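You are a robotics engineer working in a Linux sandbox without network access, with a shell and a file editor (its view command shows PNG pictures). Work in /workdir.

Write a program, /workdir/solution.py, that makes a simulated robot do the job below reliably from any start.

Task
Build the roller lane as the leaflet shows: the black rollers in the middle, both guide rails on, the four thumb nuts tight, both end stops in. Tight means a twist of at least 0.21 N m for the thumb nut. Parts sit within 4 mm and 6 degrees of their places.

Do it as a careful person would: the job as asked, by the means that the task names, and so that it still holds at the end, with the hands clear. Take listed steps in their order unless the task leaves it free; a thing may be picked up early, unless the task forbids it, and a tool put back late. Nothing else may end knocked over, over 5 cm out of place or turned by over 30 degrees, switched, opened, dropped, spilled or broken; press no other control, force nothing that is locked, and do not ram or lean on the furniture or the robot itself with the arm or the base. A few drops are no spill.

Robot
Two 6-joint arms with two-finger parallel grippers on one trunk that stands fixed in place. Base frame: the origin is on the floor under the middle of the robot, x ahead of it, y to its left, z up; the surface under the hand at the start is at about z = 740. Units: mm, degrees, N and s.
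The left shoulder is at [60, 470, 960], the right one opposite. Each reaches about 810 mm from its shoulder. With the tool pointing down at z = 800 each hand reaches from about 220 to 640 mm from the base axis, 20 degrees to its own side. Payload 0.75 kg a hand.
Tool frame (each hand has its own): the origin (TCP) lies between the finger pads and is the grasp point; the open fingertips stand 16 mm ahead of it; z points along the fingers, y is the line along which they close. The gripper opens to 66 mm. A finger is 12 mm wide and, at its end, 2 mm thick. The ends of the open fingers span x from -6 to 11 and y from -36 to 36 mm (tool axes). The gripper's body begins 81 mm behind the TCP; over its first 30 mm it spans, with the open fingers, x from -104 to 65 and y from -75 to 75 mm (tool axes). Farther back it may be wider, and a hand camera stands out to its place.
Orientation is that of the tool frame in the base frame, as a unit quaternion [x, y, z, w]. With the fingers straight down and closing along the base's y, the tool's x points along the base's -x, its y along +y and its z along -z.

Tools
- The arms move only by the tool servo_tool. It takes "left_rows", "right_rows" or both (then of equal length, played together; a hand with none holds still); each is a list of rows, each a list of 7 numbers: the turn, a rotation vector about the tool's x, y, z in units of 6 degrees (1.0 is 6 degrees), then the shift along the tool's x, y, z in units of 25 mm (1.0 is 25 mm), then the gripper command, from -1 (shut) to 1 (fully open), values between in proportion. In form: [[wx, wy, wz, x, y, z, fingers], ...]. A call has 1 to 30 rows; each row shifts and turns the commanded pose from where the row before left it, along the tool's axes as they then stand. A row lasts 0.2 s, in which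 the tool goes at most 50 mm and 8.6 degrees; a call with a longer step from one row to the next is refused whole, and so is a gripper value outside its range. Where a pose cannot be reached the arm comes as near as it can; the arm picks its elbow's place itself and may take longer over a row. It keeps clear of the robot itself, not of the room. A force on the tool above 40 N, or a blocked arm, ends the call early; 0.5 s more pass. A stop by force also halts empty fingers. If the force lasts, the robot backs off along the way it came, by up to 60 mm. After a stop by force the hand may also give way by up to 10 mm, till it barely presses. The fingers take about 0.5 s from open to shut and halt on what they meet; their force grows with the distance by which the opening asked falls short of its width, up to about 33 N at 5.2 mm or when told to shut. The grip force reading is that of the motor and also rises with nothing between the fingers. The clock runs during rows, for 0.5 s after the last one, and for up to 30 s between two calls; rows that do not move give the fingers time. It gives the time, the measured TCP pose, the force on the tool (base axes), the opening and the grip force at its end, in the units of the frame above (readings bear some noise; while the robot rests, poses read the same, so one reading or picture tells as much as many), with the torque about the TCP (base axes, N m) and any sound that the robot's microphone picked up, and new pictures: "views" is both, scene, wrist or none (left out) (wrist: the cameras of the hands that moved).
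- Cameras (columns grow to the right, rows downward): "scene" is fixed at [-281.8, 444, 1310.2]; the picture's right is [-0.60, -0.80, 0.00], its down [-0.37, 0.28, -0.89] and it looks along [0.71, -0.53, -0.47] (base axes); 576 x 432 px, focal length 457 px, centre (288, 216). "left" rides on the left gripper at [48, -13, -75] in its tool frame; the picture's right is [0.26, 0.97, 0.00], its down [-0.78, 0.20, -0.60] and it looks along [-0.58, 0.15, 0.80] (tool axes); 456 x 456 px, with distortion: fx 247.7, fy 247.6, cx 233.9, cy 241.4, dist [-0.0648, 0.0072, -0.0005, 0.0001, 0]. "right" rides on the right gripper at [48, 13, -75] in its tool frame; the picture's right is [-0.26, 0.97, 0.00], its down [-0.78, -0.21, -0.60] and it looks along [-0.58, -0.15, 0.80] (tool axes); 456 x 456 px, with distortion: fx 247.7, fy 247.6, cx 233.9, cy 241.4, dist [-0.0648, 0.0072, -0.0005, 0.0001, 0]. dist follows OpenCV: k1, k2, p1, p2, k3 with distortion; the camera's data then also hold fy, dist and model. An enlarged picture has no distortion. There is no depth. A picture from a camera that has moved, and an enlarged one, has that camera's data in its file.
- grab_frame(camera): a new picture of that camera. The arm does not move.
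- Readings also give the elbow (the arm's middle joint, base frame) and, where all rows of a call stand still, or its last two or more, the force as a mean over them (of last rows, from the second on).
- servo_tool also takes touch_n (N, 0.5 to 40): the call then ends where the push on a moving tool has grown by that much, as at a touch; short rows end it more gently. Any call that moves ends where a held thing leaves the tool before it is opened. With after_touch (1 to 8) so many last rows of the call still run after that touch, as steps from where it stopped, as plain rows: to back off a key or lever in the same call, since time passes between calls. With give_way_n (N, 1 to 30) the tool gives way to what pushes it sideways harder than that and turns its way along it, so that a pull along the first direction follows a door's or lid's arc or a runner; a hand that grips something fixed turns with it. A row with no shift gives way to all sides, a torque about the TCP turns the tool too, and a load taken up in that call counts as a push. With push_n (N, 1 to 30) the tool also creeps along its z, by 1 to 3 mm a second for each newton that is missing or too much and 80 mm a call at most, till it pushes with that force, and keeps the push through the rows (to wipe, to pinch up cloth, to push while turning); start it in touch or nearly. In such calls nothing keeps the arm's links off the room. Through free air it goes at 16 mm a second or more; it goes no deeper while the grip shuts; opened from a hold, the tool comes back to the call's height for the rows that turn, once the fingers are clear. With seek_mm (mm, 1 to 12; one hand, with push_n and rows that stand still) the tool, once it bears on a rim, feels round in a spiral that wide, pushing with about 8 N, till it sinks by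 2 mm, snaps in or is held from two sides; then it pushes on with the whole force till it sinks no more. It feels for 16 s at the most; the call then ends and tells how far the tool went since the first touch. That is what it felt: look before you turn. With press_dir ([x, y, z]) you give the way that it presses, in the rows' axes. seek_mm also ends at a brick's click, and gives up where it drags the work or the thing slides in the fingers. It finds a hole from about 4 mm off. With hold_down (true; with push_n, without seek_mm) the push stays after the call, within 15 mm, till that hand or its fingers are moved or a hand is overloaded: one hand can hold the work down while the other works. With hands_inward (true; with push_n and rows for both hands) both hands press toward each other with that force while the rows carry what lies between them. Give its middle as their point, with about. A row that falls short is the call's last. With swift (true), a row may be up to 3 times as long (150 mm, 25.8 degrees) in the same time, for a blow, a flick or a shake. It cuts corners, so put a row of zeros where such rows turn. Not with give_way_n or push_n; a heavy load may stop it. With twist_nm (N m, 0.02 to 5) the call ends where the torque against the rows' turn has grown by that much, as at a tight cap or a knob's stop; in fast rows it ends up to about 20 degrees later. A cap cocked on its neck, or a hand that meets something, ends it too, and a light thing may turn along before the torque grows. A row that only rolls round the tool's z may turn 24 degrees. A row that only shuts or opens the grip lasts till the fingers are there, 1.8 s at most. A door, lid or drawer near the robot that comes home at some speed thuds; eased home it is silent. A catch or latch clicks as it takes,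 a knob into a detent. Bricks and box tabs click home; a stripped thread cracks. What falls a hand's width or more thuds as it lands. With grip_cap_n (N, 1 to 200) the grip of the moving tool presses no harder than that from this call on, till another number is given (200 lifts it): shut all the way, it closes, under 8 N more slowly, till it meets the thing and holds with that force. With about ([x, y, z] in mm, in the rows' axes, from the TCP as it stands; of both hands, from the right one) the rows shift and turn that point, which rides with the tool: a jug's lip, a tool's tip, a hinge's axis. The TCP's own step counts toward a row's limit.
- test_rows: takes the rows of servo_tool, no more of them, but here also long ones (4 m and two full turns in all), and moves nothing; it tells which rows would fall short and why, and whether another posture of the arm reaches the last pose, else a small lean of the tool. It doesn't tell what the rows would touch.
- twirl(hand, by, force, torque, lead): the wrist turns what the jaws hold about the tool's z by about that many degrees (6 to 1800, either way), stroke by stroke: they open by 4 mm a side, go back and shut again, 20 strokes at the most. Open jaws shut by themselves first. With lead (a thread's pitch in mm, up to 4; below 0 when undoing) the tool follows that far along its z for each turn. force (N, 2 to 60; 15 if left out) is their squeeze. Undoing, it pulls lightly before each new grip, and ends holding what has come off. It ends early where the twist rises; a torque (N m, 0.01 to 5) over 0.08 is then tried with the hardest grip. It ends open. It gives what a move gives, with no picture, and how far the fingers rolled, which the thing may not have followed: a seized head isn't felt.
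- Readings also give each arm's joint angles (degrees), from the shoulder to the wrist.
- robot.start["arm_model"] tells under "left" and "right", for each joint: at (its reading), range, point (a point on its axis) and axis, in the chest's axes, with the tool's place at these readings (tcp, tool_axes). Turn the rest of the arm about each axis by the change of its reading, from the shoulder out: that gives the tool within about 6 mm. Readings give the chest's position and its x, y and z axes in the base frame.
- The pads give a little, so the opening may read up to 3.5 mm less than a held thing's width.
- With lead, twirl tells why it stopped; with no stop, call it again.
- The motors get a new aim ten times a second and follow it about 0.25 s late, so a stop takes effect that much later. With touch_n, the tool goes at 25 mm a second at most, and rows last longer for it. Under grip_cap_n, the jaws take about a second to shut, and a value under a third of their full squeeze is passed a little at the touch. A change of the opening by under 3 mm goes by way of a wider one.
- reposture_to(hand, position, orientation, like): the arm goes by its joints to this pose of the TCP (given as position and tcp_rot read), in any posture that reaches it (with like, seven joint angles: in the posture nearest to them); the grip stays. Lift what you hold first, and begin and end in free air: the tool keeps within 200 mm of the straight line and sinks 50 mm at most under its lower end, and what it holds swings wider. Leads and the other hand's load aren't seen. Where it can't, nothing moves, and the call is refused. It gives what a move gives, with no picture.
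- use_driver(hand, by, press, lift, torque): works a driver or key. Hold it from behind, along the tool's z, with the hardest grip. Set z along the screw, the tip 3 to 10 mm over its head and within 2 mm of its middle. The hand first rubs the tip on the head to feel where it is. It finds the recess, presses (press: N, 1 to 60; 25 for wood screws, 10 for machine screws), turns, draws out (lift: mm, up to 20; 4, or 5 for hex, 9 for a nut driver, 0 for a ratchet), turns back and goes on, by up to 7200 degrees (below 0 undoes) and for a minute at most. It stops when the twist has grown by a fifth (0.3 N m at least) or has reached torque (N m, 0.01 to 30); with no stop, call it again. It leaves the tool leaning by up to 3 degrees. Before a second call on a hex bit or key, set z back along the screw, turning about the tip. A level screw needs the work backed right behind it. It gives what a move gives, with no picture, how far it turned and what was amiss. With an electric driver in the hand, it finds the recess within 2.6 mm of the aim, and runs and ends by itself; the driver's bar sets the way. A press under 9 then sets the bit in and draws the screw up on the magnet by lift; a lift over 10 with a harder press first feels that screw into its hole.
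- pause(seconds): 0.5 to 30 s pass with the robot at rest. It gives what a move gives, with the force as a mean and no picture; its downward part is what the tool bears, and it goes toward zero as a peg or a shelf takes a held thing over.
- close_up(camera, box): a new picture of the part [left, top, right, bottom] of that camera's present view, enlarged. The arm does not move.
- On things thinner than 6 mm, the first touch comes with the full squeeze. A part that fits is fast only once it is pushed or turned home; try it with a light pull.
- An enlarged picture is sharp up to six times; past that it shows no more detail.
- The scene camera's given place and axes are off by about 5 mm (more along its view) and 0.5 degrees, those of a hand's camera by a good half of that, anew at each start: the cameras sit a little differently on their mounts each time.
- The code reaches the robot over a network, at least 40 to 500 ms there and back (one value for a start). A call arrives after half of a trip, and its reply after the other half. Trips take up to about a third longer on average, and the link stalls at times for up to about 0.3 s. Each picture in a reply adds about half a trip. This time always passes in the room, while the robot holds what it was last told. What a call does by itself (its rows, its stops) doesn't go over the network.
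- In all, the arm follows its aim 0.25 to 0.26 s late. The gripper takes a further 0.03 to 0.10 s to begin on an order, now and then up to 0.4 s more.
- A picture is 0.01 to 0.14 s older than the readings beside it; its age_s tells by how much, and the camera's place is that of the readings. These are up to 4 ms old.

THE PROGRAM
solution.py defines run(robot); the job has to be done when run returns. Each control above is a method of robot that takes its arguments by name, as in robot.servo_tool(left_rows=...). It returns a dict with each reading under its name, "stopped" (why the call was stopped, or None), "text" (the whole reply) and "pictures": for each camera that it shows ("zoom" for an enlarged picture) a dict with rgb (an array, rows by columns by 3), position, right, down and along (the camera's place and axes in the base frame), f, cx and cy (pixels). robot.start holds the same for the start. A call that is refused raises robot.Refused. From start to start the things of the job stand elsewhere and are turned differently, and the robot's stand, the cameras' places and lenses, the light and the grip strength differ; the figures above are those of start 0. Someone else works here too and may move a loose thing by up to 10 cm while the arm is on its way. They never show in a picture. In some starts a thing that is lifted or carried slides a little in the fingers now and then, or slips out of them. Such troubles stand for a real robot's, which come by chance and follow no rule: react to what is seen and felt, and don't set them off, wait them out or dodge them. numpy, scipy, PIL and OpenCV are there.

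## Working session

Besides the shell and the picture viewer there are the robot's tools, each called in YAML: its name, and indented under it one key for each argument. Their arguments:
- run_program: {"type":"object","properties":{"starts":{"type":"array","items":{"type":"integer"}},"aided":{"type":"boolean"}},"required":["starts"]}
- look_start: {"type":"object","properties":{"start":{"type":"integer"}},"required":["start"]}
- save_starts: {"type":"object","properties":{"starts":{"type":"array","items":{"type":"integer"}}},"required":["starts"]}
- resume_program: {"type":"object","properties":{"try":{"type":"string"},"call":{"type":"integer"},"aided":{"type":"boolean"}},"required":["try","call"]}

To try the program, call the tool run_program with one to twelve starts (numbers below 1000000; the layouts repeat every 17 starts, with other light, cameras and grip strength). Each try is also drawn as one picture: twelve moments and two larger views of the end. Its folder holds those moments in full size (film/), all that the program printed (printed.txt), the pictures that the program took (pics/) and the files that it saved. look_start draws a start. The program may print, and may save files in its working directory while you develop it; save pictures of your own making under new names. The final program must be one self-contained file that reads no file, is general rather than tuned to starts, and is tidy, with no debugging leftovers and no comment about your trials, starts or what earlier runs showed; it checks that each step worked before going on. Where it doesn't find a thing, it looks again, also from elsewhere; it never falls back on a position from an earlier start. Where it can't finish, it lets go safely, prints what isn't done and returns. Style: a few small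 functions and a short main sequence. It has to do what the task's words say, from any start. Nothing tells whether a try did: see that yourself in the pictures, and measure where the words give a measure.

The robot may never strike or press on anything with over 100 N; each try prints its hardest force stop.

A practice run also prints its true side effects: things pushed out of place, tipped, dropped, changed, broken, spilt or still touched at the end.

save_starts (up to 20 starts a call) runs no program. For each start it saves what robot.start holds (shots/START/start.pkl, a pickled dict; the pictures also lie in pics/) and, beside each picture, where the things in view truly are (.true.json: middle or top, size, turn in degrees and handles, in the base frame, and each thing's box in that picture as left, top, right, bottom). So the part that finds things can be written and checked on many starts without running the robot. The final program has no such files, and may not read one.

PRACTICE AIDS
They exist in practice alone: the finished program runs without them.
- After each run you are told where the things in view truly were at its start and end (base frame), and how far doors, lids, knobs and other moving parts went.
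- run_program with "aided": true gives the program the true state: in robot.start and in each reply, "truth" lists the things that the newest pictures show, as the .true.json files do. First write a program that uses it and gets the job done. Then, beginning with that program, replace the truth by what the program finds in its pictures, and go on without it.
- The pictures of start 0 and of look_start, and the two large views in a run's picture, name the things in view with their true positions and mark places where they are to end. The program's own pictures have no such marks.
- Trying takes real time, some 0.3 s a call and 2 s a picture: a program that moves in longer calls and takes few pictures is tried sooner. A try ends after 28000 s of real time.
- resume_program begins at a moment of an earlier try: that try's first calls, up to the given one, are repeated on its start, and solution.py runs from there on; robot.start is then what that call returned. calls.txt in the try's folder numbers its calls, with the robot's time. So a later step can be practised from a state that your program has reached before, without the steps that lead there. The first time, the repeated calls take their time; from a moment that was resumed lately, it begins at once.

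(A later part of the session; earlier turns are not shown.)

run_program:
  starts: [400,401,402,403,404,405,406,407,408,409,410,411]

```text
start 400: the program ran to its end; ended at 1768 s after 948 calls; force stops 0; side effects: none; picture: runs/040_start400/film.png
truly, at the start (base frame, mm): short steel roller middle [328.0, 285.0, 771.0], turned 180.0 degrees; short rubber roller middle [484.0, 285.0, 771.0], turned 180.0 degrees; short rubber roller middle [562.0, 285.0, 771.0], turned 180.0 degrees; short steel roller middle [406.0, 285.0, 771.0], turned 180.0 degrees; guide rail middle [279.0, 3.0, 758.0], turned -87.0 degrees; guide rail middle [337.0, -10.0, 758.0], turned -93.0 degrees; end stop middle [502.0, -390.0, 786.0], turned 0.0 degrees; end stop middle [558.0, -390.0, 786.0], turned 0.0 degrees; thumb nut middle [346.0, -328.0, 756.0], turned -37.0 degrees; thumb nut middle [308.0, -244.0, 749.0], turned -171.0 degrees; thumb nut middle [268.0, -366.0, 749.0], turned 80.0 degrees; thumb nut middle [261.0, -310.0, 749.0], turned -4.0 degrees
truly, at the end (base frame, mm): short steel roller middle [496.0, 62.0, 794.0], turned 90.0 degrees; short rubber roller middle [496.0, -87.0, 794.0], turned -90.0 degrees; short rubber roller middle [494.0, -12.0, 794.0], turned -90.0 degrees; short steel roller middle [493.0, -162.0, 794.0], turned -90.0 degrees; guide rail middle [406.0, -51.0, 818.0], turned -90.0 degrees; guide rail middle [584.0, -51.0, 818.0], turned -90.0 degrees; end stop middle [496.0, 139.0, 794.0], turned 90.0 degrees; end stop middle [495.0, -239.0, 794.0], turned -90.0 degrees; thumb nut middle [405.0, -200.0, 813.0], turned -87.0 degrees; thumb nut middle [585.0, -200.0, 813.0], turned 36.0 degrees; thumb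 nut middle [405.0, 100.0, 813.0], turned -8.0 degrees; thumb nut middle [585.0, 100.0, 813.0], turned -35.0 degrees
The roller lane is built.

start 401: the program ran to its end; ended at 126 s after 53 calls; force stops 0; side effects: none; picture: runs/040_start401/film.png
truly, at the start (base frame, mm): short steel roller middle [378.0, 385.0, 771.0], turned 180.0 degrees; short rubber roller middle [534.0, 385.0, 771.0], turned 180.0 degrees; short rubber roller middle [612.0, 385.0, 771.0], turned 180.0 degrees; short steel roller middle [456.0, 385.0, 771.0], turned 180.0 degrees; guide rail middle [321.0, 41.0, 758.0], turned -88.0 degrees; guide rail middle [394.0, 84.0, 758.0], turned -93.0 degrees; end stop middle [552.0, -290.0, 786.0], turned 0.0 degrees; end stop middle [608.0, -290.0, 786.0], turned 0.0 degrees; thumb nut middle [360.0, -178.0, 749.0], turned 56.0 degrees; thumb nut middle [355.0, -385.0, 749.0], turned -168.0 degrees; thumb nut middle [411.0, -371.0, 749.0], turned -97.0 degrees; thumb nut middle [572.0, 55.0, 749.0], turned 23.0 degrees
truly, at the end (base frame, mm): short steel roller middle [378.0, 385.0, 771.0], turned 180.0 degrees; short rubber roller middle [534.0, 385.0, 771.0], turned 180.0 degrees; short rubber roller middle [612.0, 385.0, 771.0], turned 180.0 degrees; short steel roller middle [456.0, 385.0, 771.0], turned 180.0 degrees; guide rail middle [321.0, 41.0, 758.0], turned -88.0 degrees; guide rail middle [394.0, 84.0, 758.0], turned -93.0 degrees; end stop middle [552.0, -290.0, 786.0], turned 0.0 degrees; end stop middle [608.0, -290.0, 786.0], turned 0.0 degrees; thumb nut middle [360.0, -178.0, 749.0], turned 56.0 degrees; thumb nut middle [355.0, -385.0, 749.0], turned -168.0 degrees; thumb nut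 middle [411.0, -371.0, 749.0], turned -97.0 degrees; thumb nut middle [509.0, -13.0, 749.0], turned 23.0 degrees
Stopped: there is no place to leave the nut
Not done: steel roller 1, black roller 2, black roller 3, steel roller 4, far guide rail, near guide rail, far right thumb nut, near right thumb nut, far left thumb nut, near left thumb nut, left end stop, right end stop

start 402: the program ran to its end; ended at 1091 s after 693 calls; force stops 2, the hardest at 49 N; side effects: track nut is still touched; picture: runs/040_start402/film.png
truly, at the start (base frame, mm): short steel roller middle [328.0, 285.0, 771.0], turned 180.0 degrees; short rubber roller middle [484.0, 285.0, 771.0], turned 180.0 degrees; short rubber roller middle [562.0, 285.0, 771.0], turned 180.0 degrees; short steel roller middle [406.0, 285.0, 771.0], turned 180.0 degrees; guide rail middle [278.0, -35.0, 758.0], turned -92.0 degrees; guide rail middle [341.0, -44.0, 758.0], turned -87.0 degrees; end stop middle [502.0, -390.0, 786.0], turned 0.0 degrees; end stop middle [558.0, -390.0, 786.0], turned 0.0 degrees; thumb nut middle [381.0, -522.0, 749.0], turned -143.0 degrees; thumb nut middle [362.0, -358.0, 755.0], turned -4.0 degrees; thumb nut middle [277.0, -366.0, 749.0], turned -161.0 degrees; thumb nut middle [295.0, -253.0, 749.0], turned -42.0 degrees
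truly, at the end (base frame, mm): short steel roller middle [495.0, 62.0, 794.0], turned 90.0 degrees; short rubber roller middle [495.0, -88.0, 794.0], turned -90.0 degrees; short rubber roller middle [497.0, -12.0, 794.0], turned -90.0 degrees; short steel roller middle [496.0, -162.0, 794.0], turned -90.0 degrees; guide rail middle [406.0, -49.0, 818.0], turned -90.0 degrees; guide rail middle [584.0, -49.0, 818.0], turned -90.0 degrees; end stop middle [502.0, -390.0, 786.0], turned 0.0 degrees; end stop middle [558.0, -390.0, 786.0], turned 0.0 degrees; thumb nut middle [404.0, -201.0, 842.0], turned -77.0 degrees; thumb nut middle [585.0, -200.0, 813.0], turned 18.0 degrees; thumb nut middle [277.0, -366.0, 749.0], turned -161.0 degrees; thumb nut middle [405.0, -200.0, 821.0], turned -111.0 degrees; leaflet middle [816.0, -53.0, 873.0], turned -107.0 degrees
Stopped: the nut is not seen in the fingers
Stopped: there is no place to leave the nut
Not done: near right thumb nut, far left thumb nut, near left thumb nut, left end stop, right end stop

start 403: the program ran to its end; ended at 1788 s after 969 calls; force stops 0; side effects: none; picture: runs/040_start403/film.png
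truly, at the start (base frame, mm): short steel roller middle [278.0, 335.0, 771.0], turned -180.0 degrees; short rubber roller middle [434.0, 335.0, 771.0], turned -180.0 degrees; short rubber roller middle [512.0, 335.0, 771.0], turned -180.0 degrees; short steel roller middle [356.0, 335.0, 771.0], turned -180.0 degrees; guide rail middle [236.0, 5.0, 758.0], turned -86.0 degrees; guide rail middle [298.0, 39.0, 758.0], turned -90.0 degrees; end stop middle [452.0, -340.0, 786.0], turned 0.0 degrees; end stop middle [508.0, -340.0, 786.0], turned 0.0 degrees; thumb nut middle [281.0, -201.0, 749.0], turned 89.0 degrees; thumb nut middle [461.0, -27.0, 749.0], turned -153.0 degrees; thumb nut middle [346.0, -435.0, 749.0], turned -132.0 degrees; thumb nut middle [398.0, -210.0, 749.0], turned 89.0 degrees; leaflet middle [716.0, -118.0, 873.0], turned -99.0 degrees
truly, at the end (base frame, mm): short steel roller middle [444.0, -112.0, 794.0], turned -90.0 degrees; short rubber roller middle [444.0, -38.0, 794.0], turned -90.0 degrees; short rubber roller middle [444.0, 37.0, 794.0], turned 90.0 degrees; short steel roller middle [444.0, 112.0, 794.0], turned 90.0 degrees; guide rail middle [355.0, 0.0, 818.0], turned -90.0 degrees; guide rail middle [536.0, 0.0, 818.0], turned -90.0 degrees; end stop middle [445.0, 190.0, 794.0], turned -90.0 degrees; end stop middle [446.0, -190.0, 794.0], turned -90.0 degrees; thumb nut middle [355.0, -150.0, 813.0], turned 119.0 degrees; thumb nut middle [535.0, -150.0, 813.0], turned 33.0 degrees; thumb nut middle [355.0, 150.0, 813.0], turned 160.0 degrees; thumb nut middle [535.0, 150.0, 813.0], turned 75.0 degrees
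The roller lane is built.

start 404: the program ran to its end; ended at 2324 s after 1031 calls; force stops 0; side effects: none; picture: runs/040_start404/film.png
truly, at the start (base frame, mm): short steel roller middle [428.0, 385.0, 771.0], turned 180.0 degrees; short rubber roller middle [584.0, 385.0, 771.0], turned 180.0 degrees; short rubber roller middle [662.0, 385.0, 771.0], turned 180.0 degrees; short steel roller middle [506.0, 385.0, 771.0], turned 180.0 degrees; guide rail middle [380.0, 90.0, 758.0], turned -80.0 degrees; guide rail middle [463.0, 103.0, 758.0], turned 89.0 degrees; end stop middle [602.0, -290.0, 786.0], turned 0.0 degrees; end stop middle [658.0, -290.0, 786.0], turned 0.0 degrees; thumb nut middle [412.0, -405.0, 749.0], turned -35.0 degrees; thumb nut middle [448.0, -164.0, 749.0], turned -17.0 degrees; thumb nut middle [386.0, -159.0, 749.0], turned 87.0 degrees; thumb nut middle [594.0, 69.0, 749.0], turned 63.0 degrees
truly, at the end (base frame, mm): short steel roller middle [593.0, -63.0, 794.0], turned 90.0 degrees; short rubber roller middle [595.0, 12.0, 794.0], turned -90.0 degrees; short rubber roller middle [595.0, 87.0, 794.0], turned -90.0 degrees; short steel roller middle [594.0, 162.0, 794.0], turned 90.0 degrees; guide rail middle [684.0, 51.0, 818.0], turned -90.0 degrees; guide rail middle [505.0, 50.0, 818.0], turned 90.0 degrees; end stop middle [597.0, 239.0, 794.0], turned 90.0 degrees; end stop middle [596.0, -141.0, 794.0], turned -90.0 degrees; thumb nut middle [505.0, 200.0, 813.0], turned -112.0 degrees; thumb nut middle [505.0, -100.0, 813.0], turned -117.0 degrees; thumb nut middle [685.0, -100.0, 813.0], turned 136.0 degrees; thumb nut middle [685.0, 200.0, 813.0], turned 58.0 degrees
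The roller lane is built.

start 405: the program ran to its end; ended at 2003 s after 942 calls; force stops 0; side effects: none; picture: runs/040_start405/film.png
truly, at the start (base frame, mm): short steel roller middle [278.0, 435.0, 771.0], turned 180.0 degrees; short rubber roller middle [434.0, 435.0, 771.0], turned 180.0 degrees; short rubber roller middle [512.0, 435.0, 771.0], turned 180.0 degrees; short steel roller middle [356.0, 435.0, 771.0], turned 180.0 degrees; guide rail middle [222.0, -4.0, 758.0], turned -93.0 degrees; guide rail middle [301.0, 115.0, 758.0], turned 94.0 degrees; end stop middle [452.0, -240.0, 786.0], turned 0.0 degrees; end stop middle [508.0, -240.0, 786.0], turned 0.0 degrees; thumb nut middle [331.0, -221.0, 755.0], turned -85.0 degrees; thumb nut middle [319.0, -312.0, 749.0], turned 33.0 degrees; thumb nut middle [297.0, -102.0, 749.0], turned 50.0 degrees; thumb nut middle [209.0, -223.0, 749.0], turned 37.0 degrees; leaflet middle [739.0, 176.0, 873.0], turned -101.0 degrees
truly, at the end (base frame, mm): short steel roller middle [445.0, 212.0, 794.0], turned 90.0 degrees; short rubber roller middle [445.0, 62.0, 794.0], turned 90.0 degrees; short rubber roller middle [446.0, 138.0, 794.0], turned -90.0 degrees; short steel roller middle [445.0, -13.0, 794.0], turned -90.0 degrees; guide rail middle [355.0, 99.0, 818.0], turned -90.0 degrees; guide rail middle [534.0, 99.0, 818.0], turned -90.0 degrees; end stop middle [446.0, 289.0, 794.0], turned -90.0 degrees; end stop middle [446.0, -89.0, 794.0], turned -90.0 degrees; thumb nut middle [355.0, -50.0, 813.0], turned -48.0 degrees; thumb nut middle [355.0, 250.0, 813.0], turned -12.0 degrees; thumb nut middle [535.0, 250.0, 813.0], turned 97.0 degrees; thumb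 nut middle [535.0, -50.0, 813.0], turned -149.0 degrees
The roller lane is built.

start 406: the program ran to its end; ended at 2058 s after 961 calls; force stops 0; side effects: none; picture: runs/040_start406/film.png
truly, at the start (base frame, mm): short steel roller middle [278.0, 335.0, 771.0], turned 180.0 degrees; short rubber roller middle [434.0, 335.0, 771.0], turned 180.0 degrees; short rubber roller middle [512.0, 335.0, 771.0], turned 180.0 degrees; short steel roller middle [356.0, 335.0, 771.0], turned 180.0 degrees; guide rail middle [221.0, 53.0, 758.0], turned 90.0 degrees; guide rail middle [278.0, 9.0, 758.0], turned -92.0 degrees; end stop middle [452.0, -340.0, 786.0], turned 0.0 degrees; end stop middle [508.0, -340.0, 786.0], turned 0.0 degrees; thumb nut middle [305.0, -208.0, 749.0], turned -100.0 degrees; thumb nut middle [481.0, -81.0, 749.0], turned 3.0 degrees; thumb nut middle [299.0, -465.0, 749.0], turned 65.0 degrees; thumb nut middle [319.0, -311.0, 755.0], turned -97.0 degrees
truly, at the end (base frame, mm): short steel roller middle [444.0, -113.0, 794.0], turned -90.0 degrees; short rubber roller middle [444.0, -38.0, 794.0], turned -90.0 degrees; short rubber roller middle [446.0, 38.0, 794.0], turned -90.0 degrees; short steel roller middle [446.0, 112.0, 794.0], turned 90.0 degrees; guide rail middle [355.0, -1.0, 818.0], turned 90.0 degrees; guide rail middle [534.0, 1.0, 818.0], turned -90.0 degrees; end stop middle [446.0, 189.0, 794.0], turned -90.0 degrees; end stop middle [445.0, -190.0, 794.0], turned -90.0 degrees; thumb nut middle [535.0, 150.0, 813.0], turned -169.0 degrees; thumb nut middle [355.0, 150.0, 813.0], turned 19.0 degrees; thumb nut middle [355.0, -150.0, 813.0], turned -64.0 degrees; thumb nut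 middle [535.0, -150.0, 813.0], turned 130.0 degrees
The roller lane is built.

start 407: the program ran to its end; ended at 1788 s after 990 calls; force stops 0; side effects: none; picture: runs/040_start407/film.png
truly, at the start (base frame, mm): short steel roller middle [278.0, 335.0, 771.0], turned 180.0 degrees; short rubber roller middle [434.0, 335.0, 771.0], turned 180.0 degrees; short rubber roller middle [512.0, 335.0, 771.0], turned 180.0 degrees; short steel roller middle [356.0, 335.0, 771.0], turned 180.0 degrees; guide rail middle [214.0, -46.0, 758.0], turned -90.0 degrees; guide rail middle [269.0, 10.0, 758.0], turned -94.0 degrees; end stop middle [452.0, -340.0, 786.0], turned 0.0 degrees; end stop middle [508.0, -340.0, 786.0], turned 0.0 degrees; thumb nut middle [224.0, -379.0, 749.0], turned 150.0 degrees; thumb nut middle [344.0, -299.0, 755.0], turned -118.0 degrees; thumb nut middle [262.0, -196.0, 749.0], turned 25.0 degrees; thumb nut middle [290.0, -312.0, 755.0], turned 159.0 degrees; leaflet middle [692.0, 8.0, 873.0], turned -85.0 degrees
truly, at the end (base frame, mm): short steel roller middle [445.0, 112.0, 794.0], turned -90.0 degrees; short rubber roller middle [444.0, 38.0, 794.0], turned -90.0 degrees; short rubber roller middle [445.0, -37.0, 794.0], turned -90.0 degrees; short steel roller middle [446.0, -112.0, 794.0], turned -90.0 degrees; guide rail middle [356.0, 1.0, 818.0], turned -90.0 degrees; guide rail middle [536.0, -1.0, 818.0], turned -90.0 degrees; end stop middle [446.0, 189.0, 794.0], turned -90.0 degrees; end stop middle [445.0, -190.0, 794.0], turned -90.0 degrees; thumb nut middle [355.0, 150.0, 813.0], turned 42.0 degrees; thumb nut middle [355.0, -150.0, 813.0], turned 152.0 degrees; thumb nut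 middle [535.0, 150.0, 813.0], turned -177.0 degrees; thumb nut middle [535.0, -150.0, 813.0], turned -45.0 degrees
The roller lane is built.

start 408: the program ran to its end; ended at 1999 s after 941 calls; force stops 0; side effects: none; picture: runs/040_start408/film.png
truly, at the start (base frame, mm): short steel roller middle [328.0, 285.0, 771.0], turned -180.0 degrees; short rubber roller middle [484.0, 285.0, 771.0], turned -180.0 degrees; short rubber roller middle [562.0, 285.0, 771.0], turned -180.0 degrees; short steel roller middle [406.0, 285.0, 771.0], turned -180.0 degrees; guide rail middle [264.0, -154.0, 758.0], turned -90.0 degrees; guide rail middle [347.0, -10.0, 758.0], turned -93.0 degrees; end stop middle [502.0, -390.0, 786.0], turned 0.0 degrees; end stop middle [558.0, -390.0, 786.0], turned 0.0 degrees; thumb nut middle [350.0, -248.0, 749.0], turned 61.0 degrees; thumb nut middle [345.0, -313.0, 755.0], turned -93.0 degrees; thumb nut middle [347.0, -362.0, 755.0], turned -176.0 degrees; thumb nut middle [289.0, -458.0, 749.0], turned -155.0 degrees
truly, at the end (base frame, mm): short steel roller middle [496.0, 62.0, 794.0], turned 90.0 degrees; short rubber roller middle [496.0, -88.0, 794.0], turned -90.0 degrees; short rubber roller middle [493.0, -12.0, 794.0], turned -90.0 degrees; short steel roller middle [495.0, -162.0, 794.0], turned -90.0 degrees; guide rail middle [404.0, -49.0, 818.0], turned -90.0 degrees; guide rail middle [585.0, -50.0, 818.0], turned -90.0 degrees; end stop middle [496.0, 139.0, 794.0], turned 90.0 degrees; end stop middle [495.0, -239.0, 794.0], turned -90.0 degrees; thumb nut middle [405.0, 100.0, 813.0], turned 97.0 degrees; thumb nut middle [405.0, -200.0, 813.0], turned -122.0 degrees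; thumb nut middle [585.0, -200.0, 813.0], turned -118.0 degrees; thumb nut middle [585.0, 100.0, 813.0], turned -170.0 degrees
The roller lane is built.

start 409: the program ran to its end; ended at 1861 s after 1022 calls; force stops 0; side effects: none; picture: runs/040_start409/film.png
truly, at the start (base frame, mm): short steel roller middle [428.0, 285.0, 771.0], turned 180.0 degrees; short rubber roller middle [584.0, 285.0, 771.0], turned 180.0 degrees; short rubber roller middle [662.0, 285.0, 771.0], turned 180.0 degrees; short steel roller middle [506.0, 285.0, 771.0], turned 180.0 degrees; guide rail middle [383.0, -40.0, 758.0], turned -93.0 degrees; guide rail middle [453.0, -74.0, 758.0], turned -87.0 degrees; end stop middle [602.0, -390.0, 786.0], turned 0.0 degrees; end stop middle [658.0, -390.0, 786.0], turned 0.0 degrees; thumb nut middle [384.0, -428.0, 749.0], turned 161.0 degrees; thumb nut middle [401.0, -523.0, 749.0], turned -93.0 degrees; thumb nut middle [373.0, -269.0, 749.0], turned -75.0 degrees; thumb nut middle [454.0, -281.0, 749.0], turned -3.0 degrees
truly, at the end (base frame, mm): short steel roller middle [596.0, 62.0, 794.0], turned -90.0 degrees; short rubber roller middle [595.0, -88.0, 794.0], turned 90.0 degrees; short rubber roller middle [597.0, -13.0, 794.0], turned -90.0 degrees; short steel roller middle [594.0, -162.0, 794.0], turned 90.0 degrees; guide rail middle [685.0, -50.0, 818.0], turned -90.0 degrees; guide rail middle [505.0, -51.0, 818.0], turned -90.0 degrees; end stop middle [597.0, 140.0, 794.0], turned 90.0 degrees; end stop middle [595.0, -240.0, 794.0], turned -90.0 degrees; thumb nut middle [505.0, -200.0, 813.0], turned 131.0 degrees; thumb nut middle [685.0, 100.0, 813.0], turned 83.0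 degrees; thumb nut middle [505.0, 100.0, 813.0], turned 152.0 degrees; thumb nut middle [685.0, -200.0, 813.0], turned 20.0 degrees
The roller lane is built.

start 410: the program ran to its end; ended at 2128 s after 1130 calls; force stops 3, the hardest at 40 N; side effects: none; picture: runs/040_start410/film.png
truly, at the start (base frame, mm): short steel roller middle [378.0, 235.0, 771.0], turned 180.0 degrees; short rubber roller middle [534.0, 235.0, 771.0], turned 180.0 degrees; short rubber roller middle [612.0, 235.0, 771.0], turned 180.0 degrees; short steel roller middle [456.0, 235.0, 771.0], turned 180.0 degrees; guide rail middle [311.0, -87.0, 758.0], turned -91.0 degrees; guide rail middle [398.0, -148.0, 758.0], turned -89.0 degrees; end stop middle [552.0, -440.0, 786.0], turned 0.0 degrees; end stop middle [608.0, -440.0, 786.0], turned 0.0 degrees; thumb nut middle [318.0, -468.0, 749.0], turned 94.0 degrees; thumb nut middle [404.0, -392.0, 755.0], turned -155.0 degrees; thumb nut middle [476.0, -508.0, 749.0], turned -67.0 degrees; thumb nut middle [306.0, -339.0, 749.0], turned 67.0 degrees
truly, at the end (base frame, mm): short steel roller middle [547.0, 12.0, 794.0], turned -90.0 degrees; short rubber roller middle [545.0, -137.0, 794.0], turned -90.0 degrees; short rubber roller middle [545.0, -63.0, 794.0], turned -90.0 degrees; short steel roller middle [546.0, -212.0, 794.0], turned -90.0 degrees; guide rail middle [455.0, -101.0, 818.0], turned -90.0 degrees; guide rail middle [635.0, -99.0, 818.0], turned -90.0 degrees; end stop middle [545.0, 90.0, 794.0], turned 90.0 degrees; end stop middle [545.0, -290.0, 794.0], turned -90.0 degrees; thumb nut middle [455.0, 50.0, 813.0], turned 16.0 degrees; thumb nut middle [635.0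, 50.0, 813.0], turned 139.0 degrees; thumb nut middle [455.0, -250.0, 813.0], turned -98.0 degrees; thumb nut middle [635.0, -250.0, 813.0], turned -89.0 degrees
The roller lane is built.

start 411: the program ran to its end; ended at 1961 s after 1063 calls; force stops 0; side effects: none; picture: runs/040_start411/film.png
truly, at the start (base frame, mm): short steel roller middle [428.0, 285.0, 771.0], turned 180.0 degrees; short rubber roller middle [584.0, 285.0, 771.0], turned 180.0 degrees; short rubber roller middle [662.0, 285.0, 771.0], turned 180.0 degrees; short steel roller middle [506.0, 285.0, 771.0], turned 180.0 degrees; guide rail middle [375.0, -9.0, 758.0], turned -88.0 degrees; guide rail middle [438.0, -40.0, 758.0], turned -90.0 degrees; end stop middle [602.0, -390.0, 786.0], turned 0.0 degrees; end stop middle [658.0, -390.0, 786.0], turned 0.0 degrees; thumb nut middle [427.0, -429.0, 750.0], turned 72.0 degrees; thumb nut middle [387.0, -487.0, 749.0], turned 6.0 degrees; thumb nut middle [367.0, -393.0, 749.0], turned 129.0 degrees; thumb nut middle [371.0, -229.0, 749.0], turned -174.0 degrees
truly, at the end (base frame, mm): short steel roller middle [595.0, 62.0, 794.0], turned -90.0 degrees; short rubber roller middle [596.0, -87.0, 794.0], turned 90.0 degrees; short rubber roller middle [593.0, -12.0, 794.0], turned -90.0 degrees; short steel roller middle [593.0, -162.0, 794.0], turned 90.0 degrees; guide rail middle [685.0, -49.0, 818.0], turned -90.0 degrees; guide rail middle [505.0, -50.0, 818.0], turned -90.0 degrees; end stop middle [596.0, 139.0, 794.0], turned 90.0 degrees; end stop middle [596.0, -241.0, 794.0], turned -90.0 degrees; thumb nut middle [505.0, 100.0, 813.0], turned 18.0 degrees; thumb nut middle [505.0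, -200.0, 813.0], turned -71.0 degrees; thumb nut middle [685.0, 100.0, 813.0], turned 59.0 degrees; thumb nut middle [685.0, -200.0, 813.0], turned 37.0 degrees
The roller lane is built.
```

```bash
cd /workdir; for s in 401 402 410; do echo "== $s"; grep -E "TROUBLE|STOP|REACH|END|CRASH|denied" runs/040_start$s/trace.txt | cut -c1-200 | head -30; done; echo; for s in 400 403 404 405 406 407 408 409 411; do echo "== $s"; grep -E "TROUBLE|STOP|CRASH|denied" runs/040_start$s/trace.txt | cut -c1-140; done
```

```text
== 401
denied nut [579.8   52.51 738.83] 0.00 90
TROUBLE things are not where they were call 39
TROUBLE there is no place to leave the nut call 49
TROUBLE there is no place to leave the nut call 49
TROUBLE there is no place to leave the nut call 49
TROUBLE there is no place to leave the nut call 49
TROUBLE there is no place to leave the nut call 49
TROUBLE there is no place to leave the nut call 49
TROUBLE there is no place to leave the nut call 49
END calls 53 cpu 171.23 MB 320
== 402
   STOP 432 servo_tool stopped in row 9 (right hand): the arm was blocked (hand on something outside); the commanded pose is now the measured one
TROUBLE the fingers caught on the nut call 434
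TROUBLE the nut did not stay where it was put call 558
TROUBLE the nut does not go in call 609
   STOP 629 servo_tool stopped in row 1 (right hand): the force on the tool passed its limit at 43 N (the readings are from after the stop); the commanded pose is now the measured one
TROUBLE the nut does not go in call 631
TROUBLE the nut is not seen in the fingers call 641
   STOP 661 servo_tool stopped in row 1 (right hand): the force on the tool passed its limit at 49 N (the readings are from after the stop); the commanded pose is now the measured one
TROUBLE the nut does not go in call 663
TROUBLE the nut is not seen in the fingers call 673
TROUBLE the nut is not seen in the fingers call 683
TROUBLE the nut is not seen in the fingers call 693
TROUBLE there is no place to leave the nut call 693
TROUBLE there is no place to leave the nut call 693
TROUBLE there is no place to leave the nut call 693
TROUBLE there is no place to leave the nut call 693
TROUBLE there is no place to leave the nut call 693
TROUBLE there is no place to leave the nut call 693
TROUBLE there is no place to leave the nut call 693
TROUBLE there is no place to leave the nut call 693
END calls 693 cpu 444.32 MB 327
== 410
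denied nut [ 320.85 -466.77  739.38] 0.08 24
TROUBLE things are not where they were call 449
denied nut [ 320.94 -466.7   739.24] 0.09 23
TROUBLE things are not where they were call 467
   STOP 688 servo_tool stopped in row 9 (left hand): the arm was blocked (hand on something outside); the commanded pose is now the measured one
TROUBLE the fingers caught on the nut call 690
   STOP 722 servo_tool stopped in row 3 (left hand): the force on the tool passed its limit at 40 N (the readings are from after the stop); the commanded pose is now the measured one
TROUBLE the fingers lost the nut call 724
   STOP 751 servo_tool stopped in row 13 (left hand): the force on the tool passed its limit at 40 N (the readings are from after the stop); the commanded pose is now the measured one
TROUBLE the fingers caught on the nut call 753
   STOP 791 servo_tool stopped in row 12 (left hand): the force on the tool passed its limit at 40 N (the readings are from after the stop); the commanded pose is now the measured one
TROUBLE the fingers caught on the nut call 793
END calls 1130 cpu 152.83 MB 326

== 400
== 403
== 404
TROUBLE the black did not stay where it was put call 169
== 405
== 406
TROUBLE the fingers caught on the nut call 775
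TROUBLE the fingers caught on the nut call 787
== 407
   STOP 40 servo_tool stopped in row 8 (left hand): the held thing left the tool; the commanded pose is now the measured one
TROUBLE the left hand was stopped call 42
   STOP 105 servo_tool stopped in row 12 (left hand): the held thing left the tool; the commanded pose is now the measured one
TROUBLE the left arm was stopped on its way call 107
   STOP 169 servo_tool stopped in row 8 (left hand): the held thing left the tool; the commanded pose is now the measured one
TROUBLE the left hand was stopped call 171
== 408
== 409
== 411
```

```bash
cd /workdir; grep -vE "^travel|candidate" runs/040_start401/trace.txt | cut -c1-170 | tail -32
```

```text
align 0.76 [0.48 0.13]
align 0.97 [1.09 0.30]
dark [-0.07 -0.05  0.95  1.  ]
   know rail [-150.54   34.43   -0.94] [ -0.62   0.11 -93.65] 
   know rail [-223.81   -7.95    0.58] [  0.53   1.35 -88.3 ] 
   know nut [-184.08 -228.08   -1.07] [ 0.16 -0.37  0.06] 
   know nut [-132.75 -422.45   -0.67] [  -0.09    0.52 -121.19] 
   know nut [-189.15 -436.68   -1.6 ] [   0.12   -0.17 -178.6 ] 
   know rail [-150.59   34.35   -0.36] [  0.02   0.15 -93.51] 
   know rail [-223.84   -9.07    0.59] [ -0.11   0.86 -88.35] 
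   know nut [-183.75 -228.77   -1.46] [ 0.06 -0.72  0.01] 
   know nut [-132.72 -422.89   -0.93] [   0.06    0.72 -121.19] 
   know nut [-189.21 -437.61   -1.87] [  -0.1     0.07 -178.53] 
   know nut [28.34  4.6  -1.17] [  -0.19    0.29 -120.06] 
MOVE left nut [579.8   52.51 738.83] -> table [-210.  468.    0.] cost 0.66 grip -1.96 25.00 tilt 0.00 call 34
denied nut [579.8   52.51 738.83] 0.00 90
sight nut [0. 0. 0. 0. 0. 0.] [0.00 90] 
TROUBLE things are not where they were call 39
   know rail [-151.15   33.56    1.63] [ -1.04   0.87 -93.51] 
   know rail [-223.71   -9.19    0.34] [ -0.42   0.27 -88.38] 
   know nut [-184.29 -226.97   -1.03] [-0.03 -0.72  0.05] 
   know nut [-133.58 -421.23   -0.7 ] [  -0.02    0.45 -121.19] 
   know nut [-189.97 -434.1    -1.24] [  -0.24   -0.32 -178.56] 
   know nut [-36.8  -62.9    0.15] [-0.44  0.67 53.57] 
TROUBLE there is no place to leave the nut call 49
TROUBLE there is no place to leave the nut call 49
TROUBLE there is no place to leave the nut call 49
TROUBLE there is no place to leave the nut call 49
TROUBLE there is no place to leave the nut call 49
TROUBLE there is no place to leave the nut call 49
TROUBLE there is no place to leave the nut call 49
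END calls 53 cpu 171.23 MB 320
```

```bash
cd /workdir && ls && wc -l src/* && cat build.sh
```

```text
__pycache__
build.sh
dev
lib.py
mont.py
ov.py
pics
runs
shots
solution.py
src
src_025
src_032
src_034
src_035
src_036
src_040
start0
tri.py
   207 src/a_geom.py
    63 src/b_kin.py
   133 src/b_model.py
   406 src/c_vision.py
   235 src/d_arm.py
    99 src/e_cell.py
    99 src/f_move.py
   251 src/g_find.py
   257 src/h_hand.py
   224 src/i_carry.py
   102 src/j_nut.py
   113 src/k_main.py
  2189 total
#!/bin/bash
# usage: build.sh [extra files] -> solution.py with debug lines;  build.sh final -> tidy solution.py
cd /workdir
if [ "$1" = final ]; then cat src/*.py | grep -v '#dbg' > solution.py; else cat src/*.py "$@" > solution.py; fi
python3 -m py_compile solution.py
```

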